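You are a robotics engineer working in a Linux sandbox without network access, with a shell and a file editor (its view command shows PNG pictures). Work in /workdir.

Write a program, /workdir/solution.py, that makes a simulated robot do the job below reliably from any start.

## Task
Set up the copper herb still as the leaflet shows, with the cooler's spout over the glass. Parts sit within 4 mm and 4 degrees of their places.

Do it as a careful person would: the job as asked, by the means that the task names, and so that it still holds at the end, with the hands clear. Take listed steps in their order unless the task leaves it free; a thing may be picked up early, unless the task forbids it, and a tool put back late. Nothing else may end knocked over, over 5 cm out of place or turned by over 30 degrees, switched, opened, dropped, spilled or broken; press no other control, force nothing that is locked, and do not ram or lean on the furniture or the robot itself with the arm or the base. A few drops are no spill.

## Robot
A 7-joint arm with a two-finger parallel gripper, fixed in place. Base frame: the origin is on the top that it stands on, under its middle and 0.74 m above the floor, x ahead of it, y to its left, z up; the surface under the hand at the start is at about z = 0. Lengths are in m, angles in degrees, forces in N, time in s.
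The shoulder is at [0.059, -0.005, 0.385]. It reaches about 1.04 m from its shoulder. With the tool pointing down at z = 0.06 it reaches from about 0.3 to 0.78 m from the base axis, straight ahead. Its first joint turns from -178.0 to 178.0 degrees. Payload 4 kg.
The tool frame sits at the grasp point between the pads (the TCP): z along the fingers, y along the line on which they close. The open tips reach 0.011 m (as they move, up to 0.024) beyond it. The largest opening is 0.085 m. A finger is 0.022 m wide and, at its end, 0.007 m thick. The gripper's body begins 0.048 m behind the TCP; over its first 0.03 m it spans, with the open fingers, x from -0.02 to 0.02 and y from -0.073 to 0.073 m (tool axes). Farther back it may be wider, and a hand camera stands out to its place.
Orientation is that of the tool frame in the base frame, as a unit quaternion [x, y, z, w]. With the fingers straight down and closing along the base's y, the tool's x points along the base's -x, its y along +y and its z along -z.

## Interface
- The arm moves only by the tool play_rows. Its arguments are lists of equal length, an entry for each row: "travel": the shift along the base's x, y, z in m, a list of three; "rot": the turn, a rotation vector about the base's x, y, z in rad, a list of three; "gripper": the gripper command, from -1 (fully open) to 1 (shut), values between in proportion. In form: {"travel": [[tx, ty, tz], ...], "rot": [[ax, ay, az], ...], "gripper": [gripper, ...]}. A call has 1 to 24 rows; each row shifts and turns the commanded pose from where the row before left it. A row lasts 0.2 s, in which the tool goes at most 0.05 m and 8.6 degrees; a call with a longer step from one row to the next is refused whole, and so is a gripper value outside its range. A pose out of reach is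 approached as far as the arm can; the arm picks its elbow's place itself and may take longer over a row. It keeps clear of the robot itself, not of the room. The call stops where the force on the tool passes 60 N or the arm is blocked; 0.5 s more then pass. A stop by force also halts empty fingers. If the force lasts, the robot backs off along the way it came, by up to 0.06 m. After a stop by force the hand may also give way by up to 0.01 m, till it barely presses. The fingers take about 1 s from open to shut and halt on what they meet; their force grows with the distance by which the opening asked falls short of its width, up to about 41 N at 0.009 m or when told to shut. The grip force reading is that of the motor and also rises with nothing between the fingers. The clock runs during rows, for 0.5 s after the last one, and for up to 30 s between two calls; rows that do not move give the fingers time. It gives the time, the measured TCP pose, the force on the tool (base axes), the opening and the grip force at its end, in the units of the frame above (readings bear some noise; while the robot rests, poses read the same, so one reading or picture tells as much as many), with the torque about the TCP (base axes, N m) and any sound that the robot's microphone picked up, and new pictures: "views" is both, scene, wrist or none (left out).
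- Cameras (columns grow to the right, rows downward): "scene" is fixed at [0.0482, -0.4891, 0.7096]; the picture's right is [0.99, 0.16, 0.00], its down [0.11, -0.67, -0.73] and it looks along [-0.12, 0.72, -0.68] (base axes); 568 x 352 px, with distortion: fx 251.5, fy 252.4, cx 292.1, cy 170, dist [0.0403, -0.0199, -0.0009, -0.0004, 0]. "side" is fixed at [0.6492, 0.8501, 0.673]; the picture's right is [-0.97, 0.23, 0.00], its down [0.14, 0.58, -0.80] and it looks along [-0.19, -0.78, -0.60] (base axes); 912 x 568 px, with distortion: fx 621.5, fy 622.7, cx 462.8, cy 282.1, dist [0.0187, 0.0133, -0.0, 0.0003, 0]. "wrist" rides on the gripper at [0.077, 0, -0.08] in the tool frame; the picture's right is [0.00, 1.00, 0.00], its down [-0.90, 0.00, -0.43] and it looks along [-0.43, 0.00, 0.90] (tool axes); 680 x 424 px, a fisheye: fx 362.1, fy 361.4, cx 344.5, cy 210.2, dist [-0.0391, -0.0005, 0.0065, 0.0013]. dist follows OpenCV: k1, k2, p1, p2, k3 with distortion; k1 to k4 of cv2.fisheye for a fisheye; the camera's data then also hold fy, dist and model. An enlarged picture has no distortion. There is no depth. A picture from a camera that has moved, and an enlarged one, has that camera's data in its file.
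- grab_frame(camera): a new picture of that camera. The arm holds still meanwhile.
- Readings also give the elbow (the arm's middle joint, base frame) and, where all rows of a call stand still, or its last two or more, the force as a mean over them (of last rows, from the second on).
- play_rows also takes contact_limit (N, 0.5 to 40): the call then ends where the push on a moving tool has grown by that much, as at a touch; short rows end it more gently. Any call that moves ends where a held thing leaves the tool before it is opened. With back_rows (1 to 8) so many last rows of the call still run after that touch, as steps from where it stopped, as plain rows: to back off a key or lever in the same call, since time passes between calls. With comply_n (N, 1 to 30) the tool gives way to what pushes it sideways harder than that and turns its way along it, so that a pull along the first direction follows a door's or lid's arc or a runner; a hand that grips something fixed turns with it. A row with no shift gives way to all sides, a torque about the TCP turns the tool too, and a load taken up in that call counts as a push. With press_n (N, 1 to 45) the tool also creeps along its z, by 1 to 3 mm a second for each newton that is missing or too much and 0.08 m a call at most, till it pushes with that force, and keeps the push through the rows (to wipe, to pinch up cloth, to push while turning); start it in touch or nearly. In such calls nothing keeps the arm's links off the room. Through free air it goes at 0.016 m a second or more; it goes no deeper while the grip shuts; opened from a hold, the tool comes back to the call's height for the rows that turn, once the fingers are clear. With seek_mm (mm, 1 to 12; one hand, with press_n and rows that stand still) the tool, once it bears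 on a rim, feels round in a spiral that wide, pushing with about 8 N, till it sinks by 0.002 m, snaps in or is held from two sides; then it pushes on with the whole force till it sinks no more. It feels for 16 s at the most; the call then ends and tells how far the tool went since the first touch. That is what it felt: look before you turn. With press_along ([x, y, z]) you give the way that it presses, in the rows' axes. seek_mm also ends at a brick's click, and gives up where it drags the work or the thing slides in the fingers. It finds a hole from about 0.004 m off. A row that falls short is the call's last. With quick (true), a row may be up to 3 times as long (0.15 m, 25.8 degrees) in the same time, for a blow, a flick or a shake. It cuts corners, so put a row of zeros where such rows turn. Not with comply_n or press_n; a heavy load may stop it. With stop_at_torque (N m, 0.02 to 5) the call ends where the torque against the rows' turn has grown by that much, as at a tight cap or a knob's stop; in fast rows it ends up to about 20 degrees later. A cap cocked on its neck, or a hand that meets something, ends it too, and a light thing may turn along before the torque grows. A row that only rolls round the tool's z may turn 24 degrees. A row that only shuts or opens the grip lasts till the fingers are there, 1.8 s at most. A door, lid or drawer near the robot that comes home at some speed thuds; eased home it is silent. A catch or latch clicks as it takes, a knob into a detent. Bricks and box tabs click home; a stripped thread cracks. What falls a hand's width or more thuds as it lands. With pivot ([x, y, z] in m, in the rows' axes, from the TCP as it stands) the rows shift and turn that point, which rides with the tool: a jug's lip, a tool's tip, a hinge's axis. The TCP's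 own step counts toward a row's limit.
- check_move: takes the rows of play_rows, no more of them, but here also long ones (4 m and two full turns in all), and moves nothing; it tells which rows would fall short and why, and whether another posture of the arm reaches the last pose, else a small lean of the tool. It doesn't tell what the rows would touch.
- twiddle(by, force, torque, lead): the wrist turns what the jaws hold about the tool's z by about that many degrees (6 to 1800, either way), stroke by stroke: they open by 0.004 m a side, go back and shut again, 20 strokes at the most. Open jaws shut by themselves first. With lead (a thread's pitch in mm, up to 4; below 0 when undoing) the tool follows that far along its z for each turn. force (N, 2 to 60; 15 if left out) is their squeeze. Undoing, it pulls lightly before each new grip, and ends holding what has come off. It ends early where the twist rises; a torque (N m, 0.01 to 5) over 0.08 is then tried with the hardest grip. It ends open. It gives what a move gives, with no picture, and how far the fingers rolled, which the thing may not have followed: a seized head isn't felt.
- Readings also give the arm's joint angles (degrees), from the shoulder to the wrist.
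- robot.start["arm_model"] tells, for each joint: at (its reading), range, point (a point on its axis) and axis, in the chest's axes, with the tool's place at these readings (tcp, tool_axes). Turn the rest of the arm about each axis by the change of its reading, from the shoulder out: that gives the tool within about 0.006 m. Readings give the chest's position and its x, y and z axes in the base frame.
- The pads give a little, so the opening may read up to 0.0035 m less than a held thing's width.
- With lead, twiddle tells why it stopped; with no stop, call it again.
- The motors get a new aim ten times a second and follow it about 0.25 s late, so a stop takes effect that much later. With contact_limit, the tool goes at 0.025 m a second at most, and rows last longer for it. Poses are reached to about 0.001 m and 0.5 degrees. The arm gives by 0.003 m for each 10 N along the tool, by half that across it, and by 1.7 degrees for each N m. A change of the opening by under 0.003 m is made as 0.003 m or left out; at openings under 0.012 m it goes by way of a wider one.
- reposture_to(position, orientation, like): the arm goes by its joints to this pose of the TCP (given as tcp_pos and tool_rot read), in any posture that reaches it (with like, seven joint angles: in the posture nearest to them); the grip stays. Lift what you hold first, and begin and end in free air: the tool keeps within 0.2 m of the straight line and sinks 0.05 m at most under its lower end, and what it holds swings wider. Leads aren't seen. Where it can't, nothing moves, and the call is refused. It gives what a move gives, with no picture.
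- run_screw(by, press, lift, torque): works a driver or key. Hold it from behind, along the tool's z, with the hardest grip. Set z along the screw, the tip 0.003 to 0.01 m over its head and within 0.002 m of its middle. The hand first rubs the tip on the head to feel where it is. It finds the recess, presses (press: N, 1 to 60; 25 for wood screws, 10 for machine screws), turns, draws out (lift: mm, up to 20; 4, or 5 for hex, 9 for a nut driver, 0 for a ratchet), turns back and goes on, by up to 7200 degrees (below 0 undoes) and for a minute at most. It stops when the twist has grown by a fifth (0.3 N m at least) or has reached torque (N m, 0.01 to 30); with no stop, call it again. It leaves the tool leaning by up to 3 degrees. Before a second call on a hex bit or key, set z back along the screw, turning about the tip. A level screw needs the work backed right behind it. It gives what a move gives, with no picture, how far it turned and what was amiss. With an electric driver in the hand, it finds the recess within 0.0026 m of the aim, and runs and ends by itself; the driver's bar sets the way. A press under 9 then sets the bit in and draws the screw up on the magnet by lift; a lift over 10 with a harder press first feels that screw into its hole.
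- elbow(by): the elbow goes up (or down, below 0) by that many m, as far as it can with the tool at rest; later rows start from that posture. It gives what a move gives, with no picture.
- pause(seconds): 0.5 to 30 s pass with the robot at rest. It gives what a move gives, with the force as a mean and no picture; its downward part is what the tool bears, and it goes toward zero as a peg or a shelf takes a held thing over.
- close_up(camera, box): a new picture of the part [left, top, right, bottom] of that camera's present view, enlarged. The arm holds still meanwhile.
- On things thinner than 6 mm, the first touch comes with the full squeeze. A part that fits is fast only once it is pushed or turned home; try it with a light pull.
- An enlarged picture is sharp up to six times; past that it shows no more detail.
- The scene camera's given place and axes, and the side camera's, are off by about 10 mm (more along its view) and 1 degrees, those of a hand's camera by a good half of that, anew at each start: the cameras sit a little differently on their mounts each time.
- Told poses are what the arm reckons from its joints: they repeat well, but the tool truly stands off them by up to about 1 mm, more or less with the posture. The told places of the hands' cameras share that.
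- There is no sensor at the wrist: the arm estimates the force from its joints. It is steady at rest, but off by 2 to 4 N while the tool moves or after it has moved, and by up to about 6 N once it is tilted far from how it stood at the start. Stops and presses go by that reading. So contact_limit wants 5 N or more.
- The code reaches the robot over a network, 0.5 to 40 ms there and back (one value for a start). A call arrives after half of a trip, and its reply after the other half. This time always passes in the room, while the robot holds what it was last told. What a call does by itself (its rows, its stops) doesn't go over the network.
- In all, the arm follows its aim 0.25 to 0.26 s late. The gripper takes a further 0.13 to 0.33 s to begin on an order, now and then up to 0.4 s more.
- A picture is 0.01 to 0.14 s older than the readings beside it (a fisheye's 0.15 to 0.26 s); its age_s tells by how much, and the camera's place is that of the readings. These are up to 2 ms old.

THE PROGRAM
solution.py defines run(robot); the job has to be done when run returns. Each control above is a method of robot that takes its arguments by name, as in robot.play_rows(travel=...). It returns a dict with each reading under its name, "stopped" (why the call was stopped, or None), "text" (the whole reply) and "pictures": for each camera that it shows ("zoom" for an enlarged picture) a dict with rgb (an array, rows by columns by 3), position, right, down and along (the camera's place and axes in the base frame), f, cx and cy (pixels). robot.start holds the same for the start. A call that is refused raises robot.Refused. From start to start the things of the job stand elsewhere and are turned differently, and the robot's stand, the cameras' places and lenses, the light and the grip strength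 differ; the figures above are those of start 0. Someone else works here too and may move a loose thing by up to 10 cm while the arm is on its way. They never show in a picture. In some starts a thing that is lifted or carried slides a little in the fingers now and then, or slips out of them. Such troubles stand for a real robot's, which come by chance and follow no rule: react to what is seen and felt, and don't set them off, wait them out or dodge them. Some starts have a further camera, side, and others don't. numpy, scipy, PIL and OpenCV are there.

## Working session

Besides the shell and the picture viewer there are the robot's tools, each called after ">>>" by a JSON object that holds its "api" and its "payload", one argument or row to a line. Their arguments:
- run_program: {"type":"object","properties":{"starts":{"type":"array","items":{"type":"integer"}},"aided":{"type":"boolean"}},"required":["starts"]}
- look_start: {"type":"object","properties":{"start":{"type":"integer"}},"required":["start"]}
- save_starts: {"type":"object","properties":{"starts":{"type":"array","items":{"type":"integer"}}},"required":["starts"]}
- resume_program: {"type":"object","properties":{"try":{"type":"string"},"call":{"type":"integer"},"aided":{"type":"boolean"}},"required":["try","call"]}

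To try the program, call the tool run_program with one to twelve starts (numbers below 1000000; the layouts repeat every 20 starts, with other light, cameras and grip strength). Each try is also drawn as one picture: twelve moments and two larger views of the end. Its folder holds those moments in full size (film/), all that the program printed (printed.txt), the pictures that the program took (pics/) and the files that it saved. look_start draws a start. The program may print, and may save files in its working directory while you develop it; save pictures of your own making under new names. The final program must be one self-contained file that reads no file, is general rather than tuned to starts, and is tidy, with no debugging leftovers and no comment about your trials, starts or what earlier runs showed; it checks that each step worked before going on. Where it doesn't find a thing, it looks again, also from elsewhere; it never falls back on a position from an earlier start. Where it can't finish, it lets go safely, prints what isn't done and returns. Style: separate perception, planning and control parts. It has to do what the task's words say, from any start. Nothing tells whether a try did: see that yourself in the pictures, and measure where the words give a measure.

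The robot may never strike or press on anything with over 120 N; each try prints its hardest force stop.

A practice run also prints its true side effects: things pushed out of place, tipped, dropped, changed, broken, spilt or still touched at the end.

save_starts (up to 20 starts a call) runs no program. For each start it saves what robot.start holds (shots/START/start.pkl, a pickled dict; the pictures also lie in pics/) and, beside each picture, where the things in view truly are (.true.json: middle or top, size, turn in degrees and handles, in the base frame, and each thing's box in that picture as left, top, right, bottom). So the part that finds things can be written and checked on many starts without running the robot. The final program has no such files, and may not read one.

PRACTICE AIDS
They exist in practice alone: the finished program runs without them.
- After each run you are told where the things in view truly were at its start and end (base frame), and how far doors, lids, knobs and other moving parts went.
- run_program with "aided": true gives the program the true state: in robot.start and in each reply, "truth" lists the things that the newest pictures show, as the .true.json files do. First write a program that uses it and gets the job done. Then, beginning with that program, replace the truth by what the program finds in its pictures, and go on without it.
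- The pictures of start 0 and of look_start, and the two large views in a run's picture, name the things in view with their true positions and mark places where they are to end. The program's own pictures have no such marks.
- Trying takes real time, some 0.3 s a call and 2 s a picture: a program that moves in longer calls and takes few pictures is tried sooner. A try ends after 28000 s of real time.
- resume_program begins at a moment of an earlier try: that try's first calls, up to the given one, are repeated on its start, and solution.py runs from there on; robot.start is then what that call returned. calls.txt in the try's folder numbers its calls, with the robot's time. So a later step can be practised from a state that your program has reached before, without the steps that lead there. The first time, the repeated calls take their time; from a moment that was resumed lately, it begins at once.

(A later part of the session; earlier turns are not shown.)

View /workdir/v/a.jpg

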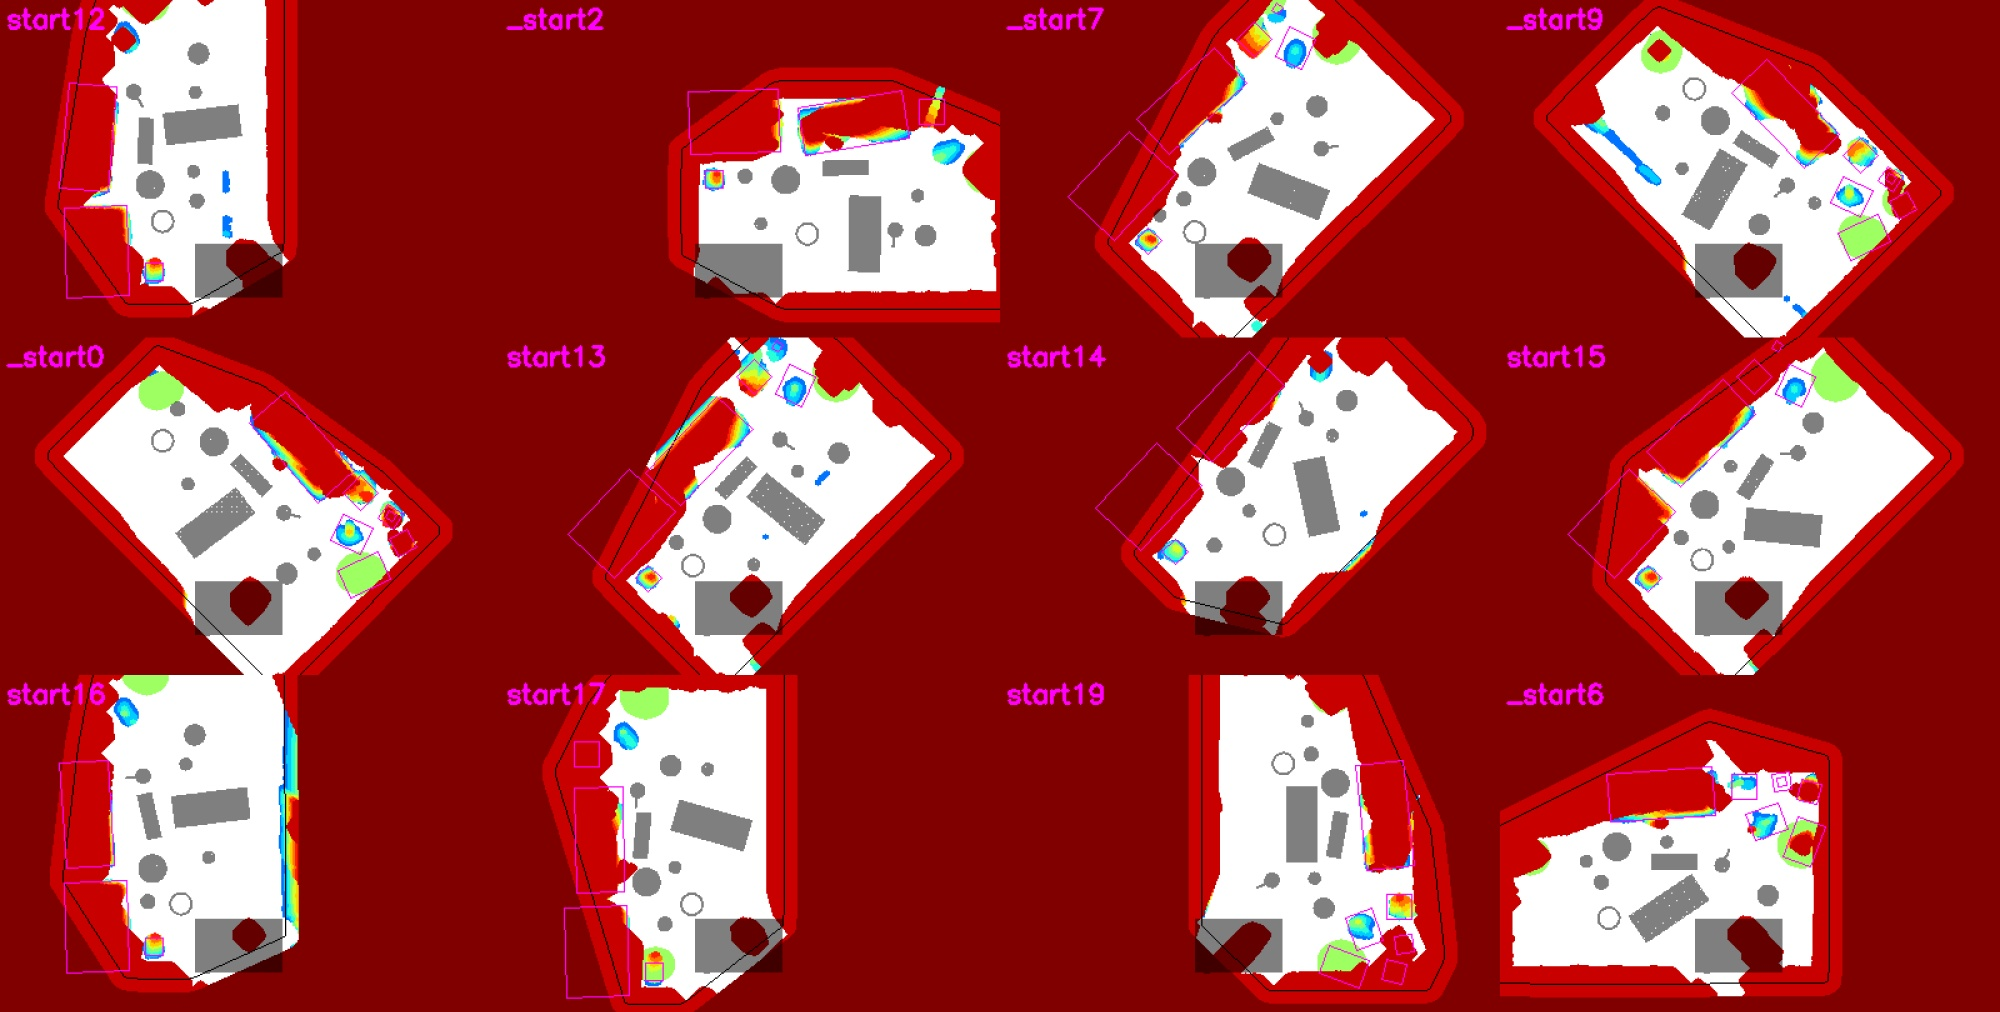

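```bash
cd /workdir && ls -la . src dev runs && wc -l src/*.py dev/*.py
```

```text
.:
total 88
drwxr-xr-x  9 agent agent  4096 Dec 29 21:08 .
drwxr-xr-x 22 root  root   4096 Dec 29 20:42 ..
drwxr-xr-x  2 agent agent  4096 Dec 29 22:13 dev
drwxr-xr-x  2 agent agent  4096 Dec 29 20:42 pics
drwxr-xr-x 34 agent agent  4096 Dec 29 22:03 runs
drwxr-xr-x 22 agent agent  4096 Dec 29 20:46 shots
-rw-r--r--  1 agent agent 44398 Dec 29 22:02 solution.py
drwxr-xr-x  2 agent agent  4096 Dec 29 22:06 src
drwxr-xr-x  3 agent agent  4096 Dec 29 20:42 start0
-rw-r--r--  1 agent agent   733 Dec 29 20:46 tools_dump.py
drwxr-xr-x  2 agent agent  4096 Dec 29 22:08 v

dev:
total 136
drwxr-xr-x 2 agent agent 4096 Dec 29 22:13 .
drwxr-xr-x 9 agent agent 4096 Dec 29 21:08 ..
-rw-r--r-- 1 agent agent 7120 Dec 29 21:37 aided1.py
-rw-r--r-- 1 agent agent 2790 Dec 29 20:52 cal0.py
-rw-r--r-- 1 agent agent 1753 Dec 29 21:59 load.py
-rw-r--r-- 1 agent agent 3061 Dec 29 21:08 meas.py
-rw-r--r-- 1 agent agent 4693 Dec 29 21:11 meas2.py
-rw-r--r-- 1 agent agent 1260 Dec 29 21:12 meas3.py
-rw-r--r-- 1 agent agent  838 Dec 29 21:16 meas4.py
-rw-r--r-- 1 agent agent  476 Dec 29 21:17 meas5.py
-rw-r--r-- 1 agent agent  435 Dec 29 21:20 meas6.py
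-rw-r--r-- 1 agent agent  807 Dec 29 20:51 mont.py
-rw-r--r-- 1 agent agent 2500 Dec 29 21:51 old_sift.py
-rw-r--r-- 1 agent agent 5952 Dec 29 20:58 probe_lib.py
-rw-r--r-- 1 agent agent 1694 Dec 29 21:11 shapes0.py
-rw-r--r-- 1 agent agent 1610 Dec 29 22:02 survey1.py
-rw-r--r-- 1 agent agent 1304 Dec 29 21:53 t_cal.py
-rw-r--r-- 1 agent agent  465 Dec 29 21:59 t_cls.py
-rw-r--r-- 1 agent agent  897 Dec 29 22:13 t_clut.py
-rw-r--r-- 1 agent agent 2750 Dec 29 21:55 t_col.py
-rw-r--r-- 1 agent agent 1069 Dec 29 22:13 t_det.py
-rw-r--r-- 1 agent agent  933 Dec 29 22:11 t_gold.py
-rw-r--r-- 1 agent agent 1060 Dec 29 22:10 t_jug.py
-rw-r--r-- 1 agent agent  560 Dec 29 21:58 t_mask.py
-rw-r--r-- 1 agent agent  597 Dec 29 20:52 t_mount.py
-rw-r--r-- 1 agent agent  637 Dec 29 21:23 t_plan.py
-rw-r--r-- 1 agent agent  377 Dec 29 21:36 t_show.py
-rw-r--r-- 1 agent agent 1561 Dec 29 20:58 t_sim.py
-rw-r--r-- 1 agent agent  692 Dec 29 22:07 t_tw.py
-rw-r--r-- 1 agent agent  595 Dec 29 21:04 t_v.py
-rw-r--r-- 1 agent agent 1267 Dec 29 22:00 tap.py

runs:
total 136
drwxr-xr-x 34 agent agent 4096 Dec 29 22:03 .
drwxr-xr-x  9 agent agent 4096 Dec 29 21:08 ..
drwxr-xr-x  4 agent agent 4096 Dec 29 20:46 002_start0
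drwxr-xr-x  4 agent agent 4096 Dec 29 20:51 003_start0
drwxr-xr-x  4 agent agent 4096 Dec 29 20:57 004_start16
drwxr-xr-x  4 agent agent 4096 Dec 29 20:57 004_start3
drwxr-xr-x  4 agent agent 4096 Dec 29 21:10 005_start0
drwxr-xr-x  4 agent agent 4096 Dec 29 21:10 005_start3
drwxr-xr-x  4 agent agent 4096 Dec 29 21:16 006_start0
drwxr-xr-x  4 agent agent 4096 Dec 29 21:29 007_start0
drwxr-xr-x  4 agent agent 4096 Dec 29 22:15 008_start0
drwxr-xr-x  4 agent agent 4096 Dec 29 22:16 008_start13
drwxr-xr-x  4 agent agent 4096 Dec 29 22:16 008_start19
drwxr-xr-x  4 agent agent 4096 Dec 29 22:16 008_start5
drwxr-xr-x  4 agent agent 4096 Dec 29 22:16 009_start1
drwxr-xr-x  4 agent agent 4096 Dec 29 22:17 009_start2
drwxr-xr-x  4 agent agent 4096 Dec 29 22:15 009_start3
drwxr-xr-x  4 agent agent 4096 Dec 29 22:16 009_start4
drwxr-xr-x  4 agent agent 4096 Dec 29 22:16 009_start6
drwxr-xr-x  4 agent agent 4096 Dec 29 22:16 009_start7
drwxr-xr-x  4 agent agent 4096 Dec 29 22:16 009_start8
drwxr-xr-x  4 agent agent 4096 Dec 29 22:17 009_start9
drwxr-xr-x  4 agent agent 4096 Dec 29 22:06 010_start12
drwxr-xr-x  4 agent agent 4096 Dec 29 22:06 010_start2
drwxr-xr-x  4 agent agent 4096 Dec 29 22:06 010_start7
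drwxr-xr-x  4 agent agent 4096 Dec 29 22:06 010_start9
drwxr-xr-x  4 agent agent 4096 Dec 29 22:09 011_start0
drwxr-xr-x  4 agent agent 4096 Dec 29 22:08 011_start13
drwxr-xr-x  4 agent agent 4096 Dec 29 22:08 011_start14
drwxr-xr-x  4 agent agent 4096 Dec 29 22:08 011_start15
drwxr-xr-x  4 agent agent 4096 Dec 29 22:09 011_start16
drwxr-xr-x  4 agent agent 4096 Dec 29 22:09 011_start17
drwxr-xr-x  4 agent agent 4096 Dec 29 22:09 011_start19
drwxr-xr-x  4 agent agent 4096 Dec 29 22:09 011_start6

src:
total 80
drwxr-xr-x 2 agent agent  4096 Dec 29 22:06 .
drwxr-xr-x 9 agent agent  4096 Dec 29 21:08 ..
-rw-r--r-- 1 agent agent 10029 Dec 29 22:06 10_geometry.py
-rw-r--r-- 1 agent agent  6842 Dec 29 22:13 20_kit.py
-rw-r--r-- 1 agent agent  5881 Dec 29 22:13 30_views.py
-rw-r--r-- 1 agent agent  9105 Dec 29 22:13 31_fitting.py
-rw-r--r-- 1 agent agent  9616 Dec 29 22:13 32_maps.py
-rw-r--r-- 1 agent agent 13211 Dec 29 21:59 40_planning.py
-rw-r--r-- 1 agent agent  3445 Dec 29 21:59 50_arm.py
   235 src/10_geometry.py
   128 src/20_kit.py
   136 src/30_views.py
   172 src/31_fitting.py
   171 src/32_maps.py
   245 src/40_planning.py
    74 src/50_arm.py
    88 dev/aided1.py
    44 dev/cal0.py
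    28 dev/load.py
    49 dev/meas.py
    75 dev/meas2.py
    15 dev/meas3.py
    14 dev/meas4.py
     9 dev/meas5.py
     9 dev/meas6.py
    13 dev/mont.py
    45 dev/old_sift.py
    98 dev/probe_lib.py
    20 dev/shapes0.py
    26 dev/survey1.py
    24 dev/t_cal.py
     7 dev/t_cls.py
    11 dev/t_clut.py
    30 dev/t_col.py
    13 dev/t_det.py
    14 dev/t_gold.py
    15 dev/t_jug.py
     5 dev/t_mask.py
    10 dev/t_mount.py
    10 dev/t_plan.py
     4 dev/t_show.py
    21 dev/t_sim.py
     9 dev/t_tw.py
     9 dev/t_v.py
    19 dev/tap.py
  1895 total
```

```bash
cd /workdir && cat src/10_geometry.py src/20_kit.py
```

```text
import functools
import itertools
from dataclasses import dataclass

import cv2
import numpy as np
from scipy import ndimage
from scipy.optimize import least_squares
from scipy.spatial.transform import Rotation

DEBUG = False  # DEV
MM = 1e-3
DEG = np.pi / 180
EX, EY, EZ = np.eye(3)


# ======================================================================================
# Geometry: poses are 4 x 4 matrices, lengths are in metres and angles in radians
# ======================================================================================

def unit(v):
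    return v / np.maximum(np.linalg.norm(v, axis=-1, keepdims=True), 1e-12)


def wrap(angle):
    return (angle + np.pi) % (2 * np.pi) - np.pi


def turn(rotvec):
    return cv2.Rodrigues(np.asarray(rotvec, float))[0]


def rotvec_of(matrix):
    return Rotation.from_matrix(matrix).as_rotvec()


def pose_of(position=(0, 0, 0), rotation=np.eye(3)):
    pose = np.eye(4)
    pose[:3, :3], pose[:3, 3] = rotation, position
    return pose


def upright(x, y, z=0.0, yaw=0.0):
    return pose_of((x, y, z), turn(yaw * EZ))


def inverse(pose):
    return pose_of(-pose[:3, :3].T @ pose[:3, 3], pose[:3, :3].T)


def apply(pose, points):
    return np.asarray(points) @ pose[:3, :3].T + pose[:3, 3]


def shifted(pose, shift):
    return pose_of(pose[:3, 3] + shift, pose[:3, :3])


def turned(pose, rotvec, pivot):
    rotation = turn(rotvec)
    return pose_of(pivot + rotation @ (pose[:3, 3] - pivot), rotation @ pose[:3, :3])


def yaw_of(pose):
    return np.arctan2(pose[1, 0], pose[0, 0])


def lean_of(pose):
    return np.arccos(np.clip(pose[2, 2], -1, 1))


def heading(angle):
    return np.array([np.cos(angle), np.sin(angle), 0.0])


def gap_between(a, b):
    """Distance and angle between two poses."""
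    return np.linalg.norm(a[:3, 3] - b[:3, 3]), np.linalg.norm(rotvec_of(a[:3, :3] @ b[:3, :3].T))


# ======================================================================================
# Shapes: solids that know their inside, their surface and their outline from any eye
# ======================================================================================

def ring_points(radius, z, spacing):
    """Points on a circle about the z axis, and their outward directions."""
    count = max(12, int(2 * np.pi * radius / spacing))
    angle = (np.arange(count) + 0.5) * 2 * np.pi / count
    out = np.column_stack([np.cos(angle), np.sin(angle), np.zeros(count)])
    return radius * out + z * EZ, out


def line_points(a, b, spacing):
    count = max(1, int(round(np.linalg.norm(b - a) / spacing)))
    return a + np.outer((np.arange(count) + 0.5) / count, b - a)


class Lathe:
    """A solid of revolution. The profile (r, z in mm) runs anticlockwise round its section."""
    CELL = 0.25 * MM

    def __init__(self, profile, at=(0, 0, 0), creases=(), sides=True, clear=False):
        self.profile = np.array(profile, float) * MM
        self.at = np.array(at, float) * MM
        self.creases, self.sides, self.clear = creases, sides, clear
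        self.low, (radius, high) = self.profile[:, 1].min(), self.profile.max(axis=0)
        self.centre = self.at + EZ * (self.low + high) / 2
        self.bound = np.hypot(radius, (high - self.low) / 2)
        cells = (self.profile - (0, self.low)) / self.CELL
        self.section = np.zeros((int(cells[:, 1].max()) + 4, int(cells[:, 0].max()) + 3), np.uint8)
        cv2.fillPoly(self.section, [np.round(cells + (0, 1)).astype(np.int32)], 1)
        step = np.roll(self.profile, -1, axis=0) - self.profile
        self.normals = unit(np.column_stack([step[:, 1], -step[:, 0]]))

    def inside(self, points):
        p = points - self.at
        rows, columns = self.section.shape
        column = np.minimum(np.hypot(p[..., 0], p[..., 1]) / self.CELL + 0.5, columns - 1)
        row = np.clip((p[..., 2] - self.low) / self.CELL + 1.5, 0, rows - 1)
        return self.section[row.astype(int), column.astype(int)] > 0

    def surface(self, spacing):
        rings = []
        for a, b in zip(self.profile, np.roll(self.profile, -1, axis=0)):
            for r, z in np.vstack([a, line_points(a, b, spacing)]):
                rings.append(ring_points(r, z, spacing)[0])
        return np.vstack(rings) + self.at

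    def outline(self, eye, spacing):
        """Yields (points, tangents, outward normals) of the edges that an eye might see."""
        eye = eye - self.at
        for i, (r, z) in enumerate(self.profile):
            if r == 0:
                continue
            points, out = ring_points(r, z, spacing)
            before, after = (n[0] * out + n[1] * EZ for n in self.normals[[i - 1, i]])
            front_before, front_after = (np.sum(n * (eye - points), axis=1) > 0 for n in (before, after))
            keep = front_before | front_after if i in self.creases else front_before != front_after
            keep |= self.clear and i in self.creases
            yield points[keep] + self.at, np.cross(EZ, out[keep]), unit(before + after)[keep]
        if not self.sides:
            return
        bearing, offset = np.arctan2(eye[1], eye[0]), np.hypot(eye[0], eye[1])
        for a, b, n in zip(self.profile, np.roll(self.profile, -1, axis=0), self.normals):
            facing = n[0] * a[0] + n[1] * (a[1] - eye[2])
            if n[0] <= 0 or abs(facing) >= n[0] * offset or np.linalg.norm(b - a) < 2 * MM:
                continue
            for sign in (-1, 1):
                out = heading(bearing + sign * np.arccos(facing / (n[0] * offset)))
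                start, end = a[0] * out + a[1] * EZ, b[0] * out + b[1] * EZ
                points = line_points(start, end, spacing)
                ones = np.ones((len(points), 1))
                yield points + self.at, ones * unit(end - start), ones * (n[0] * out + n[1] * EZ)


class Tube:
    """A round bar along a path (mm)."""
    clear = False

    def __init__(self, path, radius):
        self.path, self.radius = np.array(path, float) * MM, radius * MM
        self.centre = (self.path.min(axis=0) + self.path.max(axis=0)) / 2
        self.bound = np.linalg.norm(self.path - self.centre, axis=1).max() + self.radius

    def inside(self, points):
        hit = np.zeros(points.shape[:-1], bool)
        for a, b in zip(self.path, self.path[1:]):
            share = np.clip((points - a) @ (b - a) / np.sum((b - a) ** 2), 0, 1)
            hit |= np.sum((points - a - share[..., None] * (b - a)) ** 2, axis=-1) < self.radius ** 2
        return hit

    def surface(self, spacing):
        axis = np.vstack([line_points(a, b, spacing) for a, b in zip(self.path, self.path[1:])])
        return np.vstack([axis + self.radius * out for out in np.vstack([np.eye(3), -np.eye(3)])])

    def outline(self, eye, spacing):
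        for a, b in zip(self.path, self.path[1:]):
            axis, along = line_points(a, b, spacing), unit(b - a)
            across = (eye - axis) - np.outer((eye - axis) @ along, along)
            sine = np.minimum(self.radius / np.linalg.norm(across, axis=1, keepdims=True), 1)
            keep = np.abs(unit(eye - axis) @ along) < 0.96
            for sign in (-1, 1):
                out = sine * unit(across) + sign * np.sqrt(1 - sine ** 2) * np.cross(along, unit(across))
                yield (axis + self.radius * out)[keep], np.tile(along, (keep.sum(), 1)), out[keep]


class Block:
    """A box between two corners (mm), turned by yaw (degrees) about an upright axis at a place."""
    clear = False

    def __init__(self, low, high, yaw=0.0, at=(0, 0, 0), edges=True):
        low, high = np.array(low, float) * MM, np.array(high, float) * MM
        self.axes, self.edges = turn(yaw * DEG * EZ), edges
        self.centre, self.half = self.axes @ (low + high) / 2 + np.array(at) * MM, np.abs(high - low) / 2
        self.bound = np.linalg.norm(self.half)

    def inside(self, points):
        return np.all(np.abs((points - self.centre) @ self.axes) < self.half, axis=-1)

    def surface(self, spacing):
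        ticks = [np.linspace(-h, h, int(np.ceil(2 * h / spacing)) + 1) for h in self.half]
        grid = np.stack(np.meshgrid(*ticks), axis=-1).reshape(-1, 3)
        return grid[np.any(np.abs(grid) > self.half - 1e-9, axis=1)] @ self.axes.T + self.centre

    def outline(self, eye, spacing):
        if not self.edges:
            return
        for k, s, t in itertools.product(range(3), (-1, 1), (-1, 1)):
            i, j = (k + 1) % 3, (k + 2) % 3
            first, second, along = s * self.axes[:, i], t * self.axes[:, j], self.axes[:, k]
            middle = self.centre + first * self.half[i] + second * self.half[j]
            if (first @ (eye - middle) > 0) != (second @ (eye - middle) > 0):
                points = line_points(middle - along * self.half[k], middle + along * self.half[k], spacing)
                ones = np.ones((len(points), 1))
                yield points, ones * along, ones * unit(first + second)


def hidden(points, eye, bodies):
    """Which points are hidden from the eye by the bodies, a list of (solids, pose)."""
    blocked = np.zeros(len(points), bool)
    for solids, pose in bodies:
        start, local_eye = apply(inverse(pose), points), apply(inverse(pose), eye)
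        ray, length = unit(local_eye - start), np.linalg.norm(local_eye - start, axis=1)
        for solid in solids:
            nearest = np.sum((solid.centre - start) * ray, axis=1)
            chord = solid.bound ** 2 - np.sum((solid.centre - start) ** 2, axis=1) + nearest ** 2
            half = np.sqrt(np.maximum(chord, 0))
            near, far = np.maximum(nearest - half, 0), np.minimum(nearest + half, length)
            test = np.flatnonzero((chord > 0) & (near < far) & ~blocked)
            if solid.clear or not len(test):
                continue
            steps = np.linspace(0, 1, int(np.clip(solid.bound / (0.7 * MM), 12, 90)))
            depth = near[test, None] + np.outer(far[test] - near[test], steps)
            blocked[test] = solid.inside(start[test, None] + depth[..., None] * ray[test, None]).any(axis=1)
    return blocked


# ======================================================================================
# The kit and the hand (shapes in mm; a part's frame lies under its axis, z up)
# ======================================================================================

COPPER, BRASS, GREEN, IRON = range(4)


@dataclass(eq=False)
class Part:
    name: str
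    solids: list
    marks: tuple = ()        # (material, points that show it from most sides), the main material first
    width: float = 0.0       # of the stretch that the pads hold
    hold: tuple = (0, 0, 0)  # the point between the pads
    floor: float = 0.0       # the pads stay above this height
    round: bool = True       # its turn about z doesn't matter

    def __post_init__(self):
        self.width, self.floor, self.hold = self.width * MM, self.floor * MM, np.array(self.hold) * MM
        self.skin = np.vstack([solid.surface(4 * MM) for solid in self.solids])
        self.centre = (self.skin.min(axis=0) + self.skin.max(axis=0)) / 2
        self.radius = np.linalg.norm(self.skin - self.centre, axis=1).max()


def rings(*circles, x=0):
    return np.vstack([ring_points(r * MM, z * MM, 10 * MM)[0] for r, z in circles]) + x * MM * EX


def along(path):
    path = np.array(path) * MM
    return np.vstack([line_points(a, b, 5 * MM) for a, b in zip(path, path[1:])])


CRADLE_X, GLASS_X = 135, 202
PIPE_PATH = [(-67.5, 0, 82), (-67.5, 0, 112), (-66, 0, 117.5), (-62, 0, 121.8), (-57.5, 0, 123.7), (-53, 0, 123.5),
             (54, 0, 85.5), (61, 0, 81.7), (65.8, 0, 75.5), (67.5, 0, 68), (67.5, 0, 33)]
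SPOUT_PATH = [(30, 0, 19), (63.5, 0, 14.7), (67, 0, 11.5), (67, 0, 5)]
SPIGOT = [(0, 0), (3, 0), (4, 2), (4, 12), (9, 12), (9, 15), (0, 15)]

BASE = Part("still base", [
    Block((-60, -62, 0), (240, 62, 15)),
    Lathe([(24.9, 15), (39.3, 15), (39.3, 19.6), (37.4, 23), (26.7, 23), (24.9, 19.6)], creases=(0, 1, 3, 4)),
    Lathe([(21.3, 15), (26.1, 15), (26.1, 21), (22.8, 21), (21.3, 19.5)], (GLASS_X, 0, 0), creases=(0, 1, 2, 3)),
    Lathe([(0, 15), (22, 15), (22, 19), (6.8, 27), (6.8, 96.4), (33.6, 96.4), (33.6, 100.4), (0, 100.4)],
          (CRADLE_X, 0, 0)),
    *(Block((30.5, -10, 100.4), (33.5, 10, 116), yaw, (CRADLE_X, 0, 0), edges=False)
      for yaw in (-115, -45, 45, 115, 180))],
    [(IRON, along([(-53, -55, 15), (233, -55, 15), (233, 55, 15), (-53, 55, 15), (-53, -55, 15)])[::3]),
     (BRASS, rings((32, 23)))], round=False)
BURNER = Part("spirit burner", [
    Lathe([(0, 0), (23.9, 0), (24, 22), (22.1, 24), (9, 25), (9, 31), (8, 32), (4, 33), (4, 39.5), (0, 40)],
          creases=(1, 2, 3, 4))],
    [(BRASS, rings((20, 8), (20, 20), (13, 22)))], width=48, hold=(0, 0, 16), floor=9.5)
GLASS = Part("glass", [
    Lathe([(0, 0), (19.4, 0), (24, 68), (21.5, 68), (17.8, 7.8), (0, 7.8)], creases=(1, 2, 3, 4), clear=True)],
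    [(GREEN, rings((8, 6), (15, 6), (17, 22), (18, 38), (19, 54)))], width=48, hold=(0, 0, 63), floor=30)
STAND = Part("pot stand", [
    Lathe([(40.2, 0), (44.7, 0), (44.7, 11.7), (40.2, 11.7)], creases=(0, 1, 2, 3)),
    Lathe([(40.2, 46), (44.7, 46), (44.7, 58), (41.1, 58), (40.2, 57)], creases=(0, 1, 2, 3))],
    [(IRON, rings((42.5, 6), (42.5, 52)))], width=6, hold=(0, 41.7, 52), floor=30)
POT = Part("pot", [
    Lathe([(0, 0), (38.5, 0), (47.3, 6.7), (55.4, 26), (52.5, 47.4), (49, 54), (28.1, 72), (28.1, 94), (25.5, 94),
           (25.5, 60), (0, 60)], creases=(6, 7, 8))],
    [(COPPER, rings((42, 12), (51, 28), (47, 47), (24, 70), (24, 90)))], width=56, hold=(0, 0, 84), floor=73)
BASKET = Part("herb basket", [
    Lathe([(0, 0), (22.7, 0), (23.9, 1.6), (24.6, 28), (28.2, 28), (28.2, 43), (24.7, 43), (23.7, 41.8), (23.7, 28),
           (0, 28)], creases=(4, 5, 6, 7))],
    [(BRASS, rings((26, 32), (26, 41))), (GREEN, rings((6, 34), (14, 34)))], width=56, hold=(0, 0, 36), floor=30)
DOME = Part("dome", [
    Lathe([(0, 0), (21.7, 0), (22.2, 6), (29.5, 9), (39.4, 23.3), (40.9, 32.3), (35.8, 46), (31.8, 51.2), (10.5, 66),
           (10.5, 88), (7.1, 88), (5.1, 86), (5.1, 74), (0, 74)], creases=(8, 9, 10, 11))],
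    [(COPPER, rings((24, 12), (37, 29), (31, 45), (16, 54))), (BRASS, rings((8, 84)))],
    width=21, hold=(0, 0, 78), floor=68)
CAN = Part("cooler without its spout", [
    Lathe([(0, 0), (29, 0), (29, 75), (27, 75), (27, 3), (0, 3)], creases=(1, 2, 3)),
    Lathe([(0, 88), (10.5, 88), (10.5, 105), (7.1, 105), (5.1, 103), (5.1, 91), (0, 91)], creases=(1, 2, 3, 4))],
    [(COPPER, rings((25, 6), (25, 38), (25, 70))), (BRASS, rings((8, 101)))])
COOLER = Part("cooler", [*CAN.solids, Tube(SPOUT_PATH, 2.8)], CAN.marks,
              width=58, hold=(0, 0, 66), floor=40, round=False)
PIPE = Part("pipe", [
    Tube(PIPE_PATH, 6), Lathe(SPIGOT, (-67.5, 0, 67), creases=(4, 5)), Lathe(SPIGOT, (67.5, 0, 18), creases=(4, 5))],
    [(COPPER, along(PIPE_PATH))], width=12, hold=(0, 0, 104.6), round=False)
REST = Part("pipe rest", [
    Block((-90, -28, 0), (90, 28, 10)),
    Lathe([(0, 10), (13.5, 10), (13.5, 79), (0, 79)], (-67.5, 0, 0)),
    Lathe([(0, 10), (13.5, 10), (13.5, 30), (0, 30)], (67.5, 0, 0))], round=False)
PEDESTAL = Part("robot's pedestal", [
    Block((-90, -130, 0), (120, 216, 100)),
    Lathe([(0, 100), (50, 100), (50, 440), (0, 440)], (60, 0, 0)),
    Lathe([(0, 100), (35, 100), (35, 900), (0, 900)], (-60, 170, 0))], [(IRON, None)])

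SHOULDER = np.array([0.06, 0.0, 0.0])
WIDEST = 85 * MM
DOWN = np.diag([1.0, -1.0, -1.0])


def tip_reach(opening):
    """How far the finger tips stand out beyond the TCP."""
    return np.sqrt((57.15 * MM) ** 2 - (opening / 2 - 5 * MM) ** 2) - 32.3 * MM


def finger_solids(opening):
    half, tip = opening / 2 / MM, tip_reach(opening) / MM
    return [Block((-x, side * (half + near), tip - back), (x, side * (half + far), tip - front))
            for side in (-1, 1)
            for x, near, far, back, front in ((11.5, 0, 7, 38, 0), (10, 7, 14.5, 45, 6), (19, 0, 20, 62, 43),
                                              (12, 20, 31, 62, 45))]


def linkage_solids(opening):
    """The links from the fingers to the palm, as steps."""
    half, base = opening / 2 / MM, tip_reach(opening) / MM - 50
    return [Block((-20, side * (inner - 3), z - 10), (20, side * max(62, half + 31), z))
            for side in (-1, 1) for z in (base - 8, base - 18)
            for inner in [np.interp(z - 10, (-77, base), (5, half))]]


def hand_solids(opening):
    """Fingers, linkage, palm, wrist and the cameras' housings, in the tool frame."""
    span = max(62, opening / 2 / MM + 31)
    return finger_solids(opening) + linkage_solids(opening) + [
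        Block((-20, -span, -95), (20, span, -49)),
        Lathe([(0, -350), (46, -350), (46, -240), (40, -100), (0, -100)]),
        Block((60, -18, -125), (98, 18, -82)),
        Block((30, -47, -166), (79, 47, -134)),
        Block((-56, -18, -121), (-30, 18, -82))]
```

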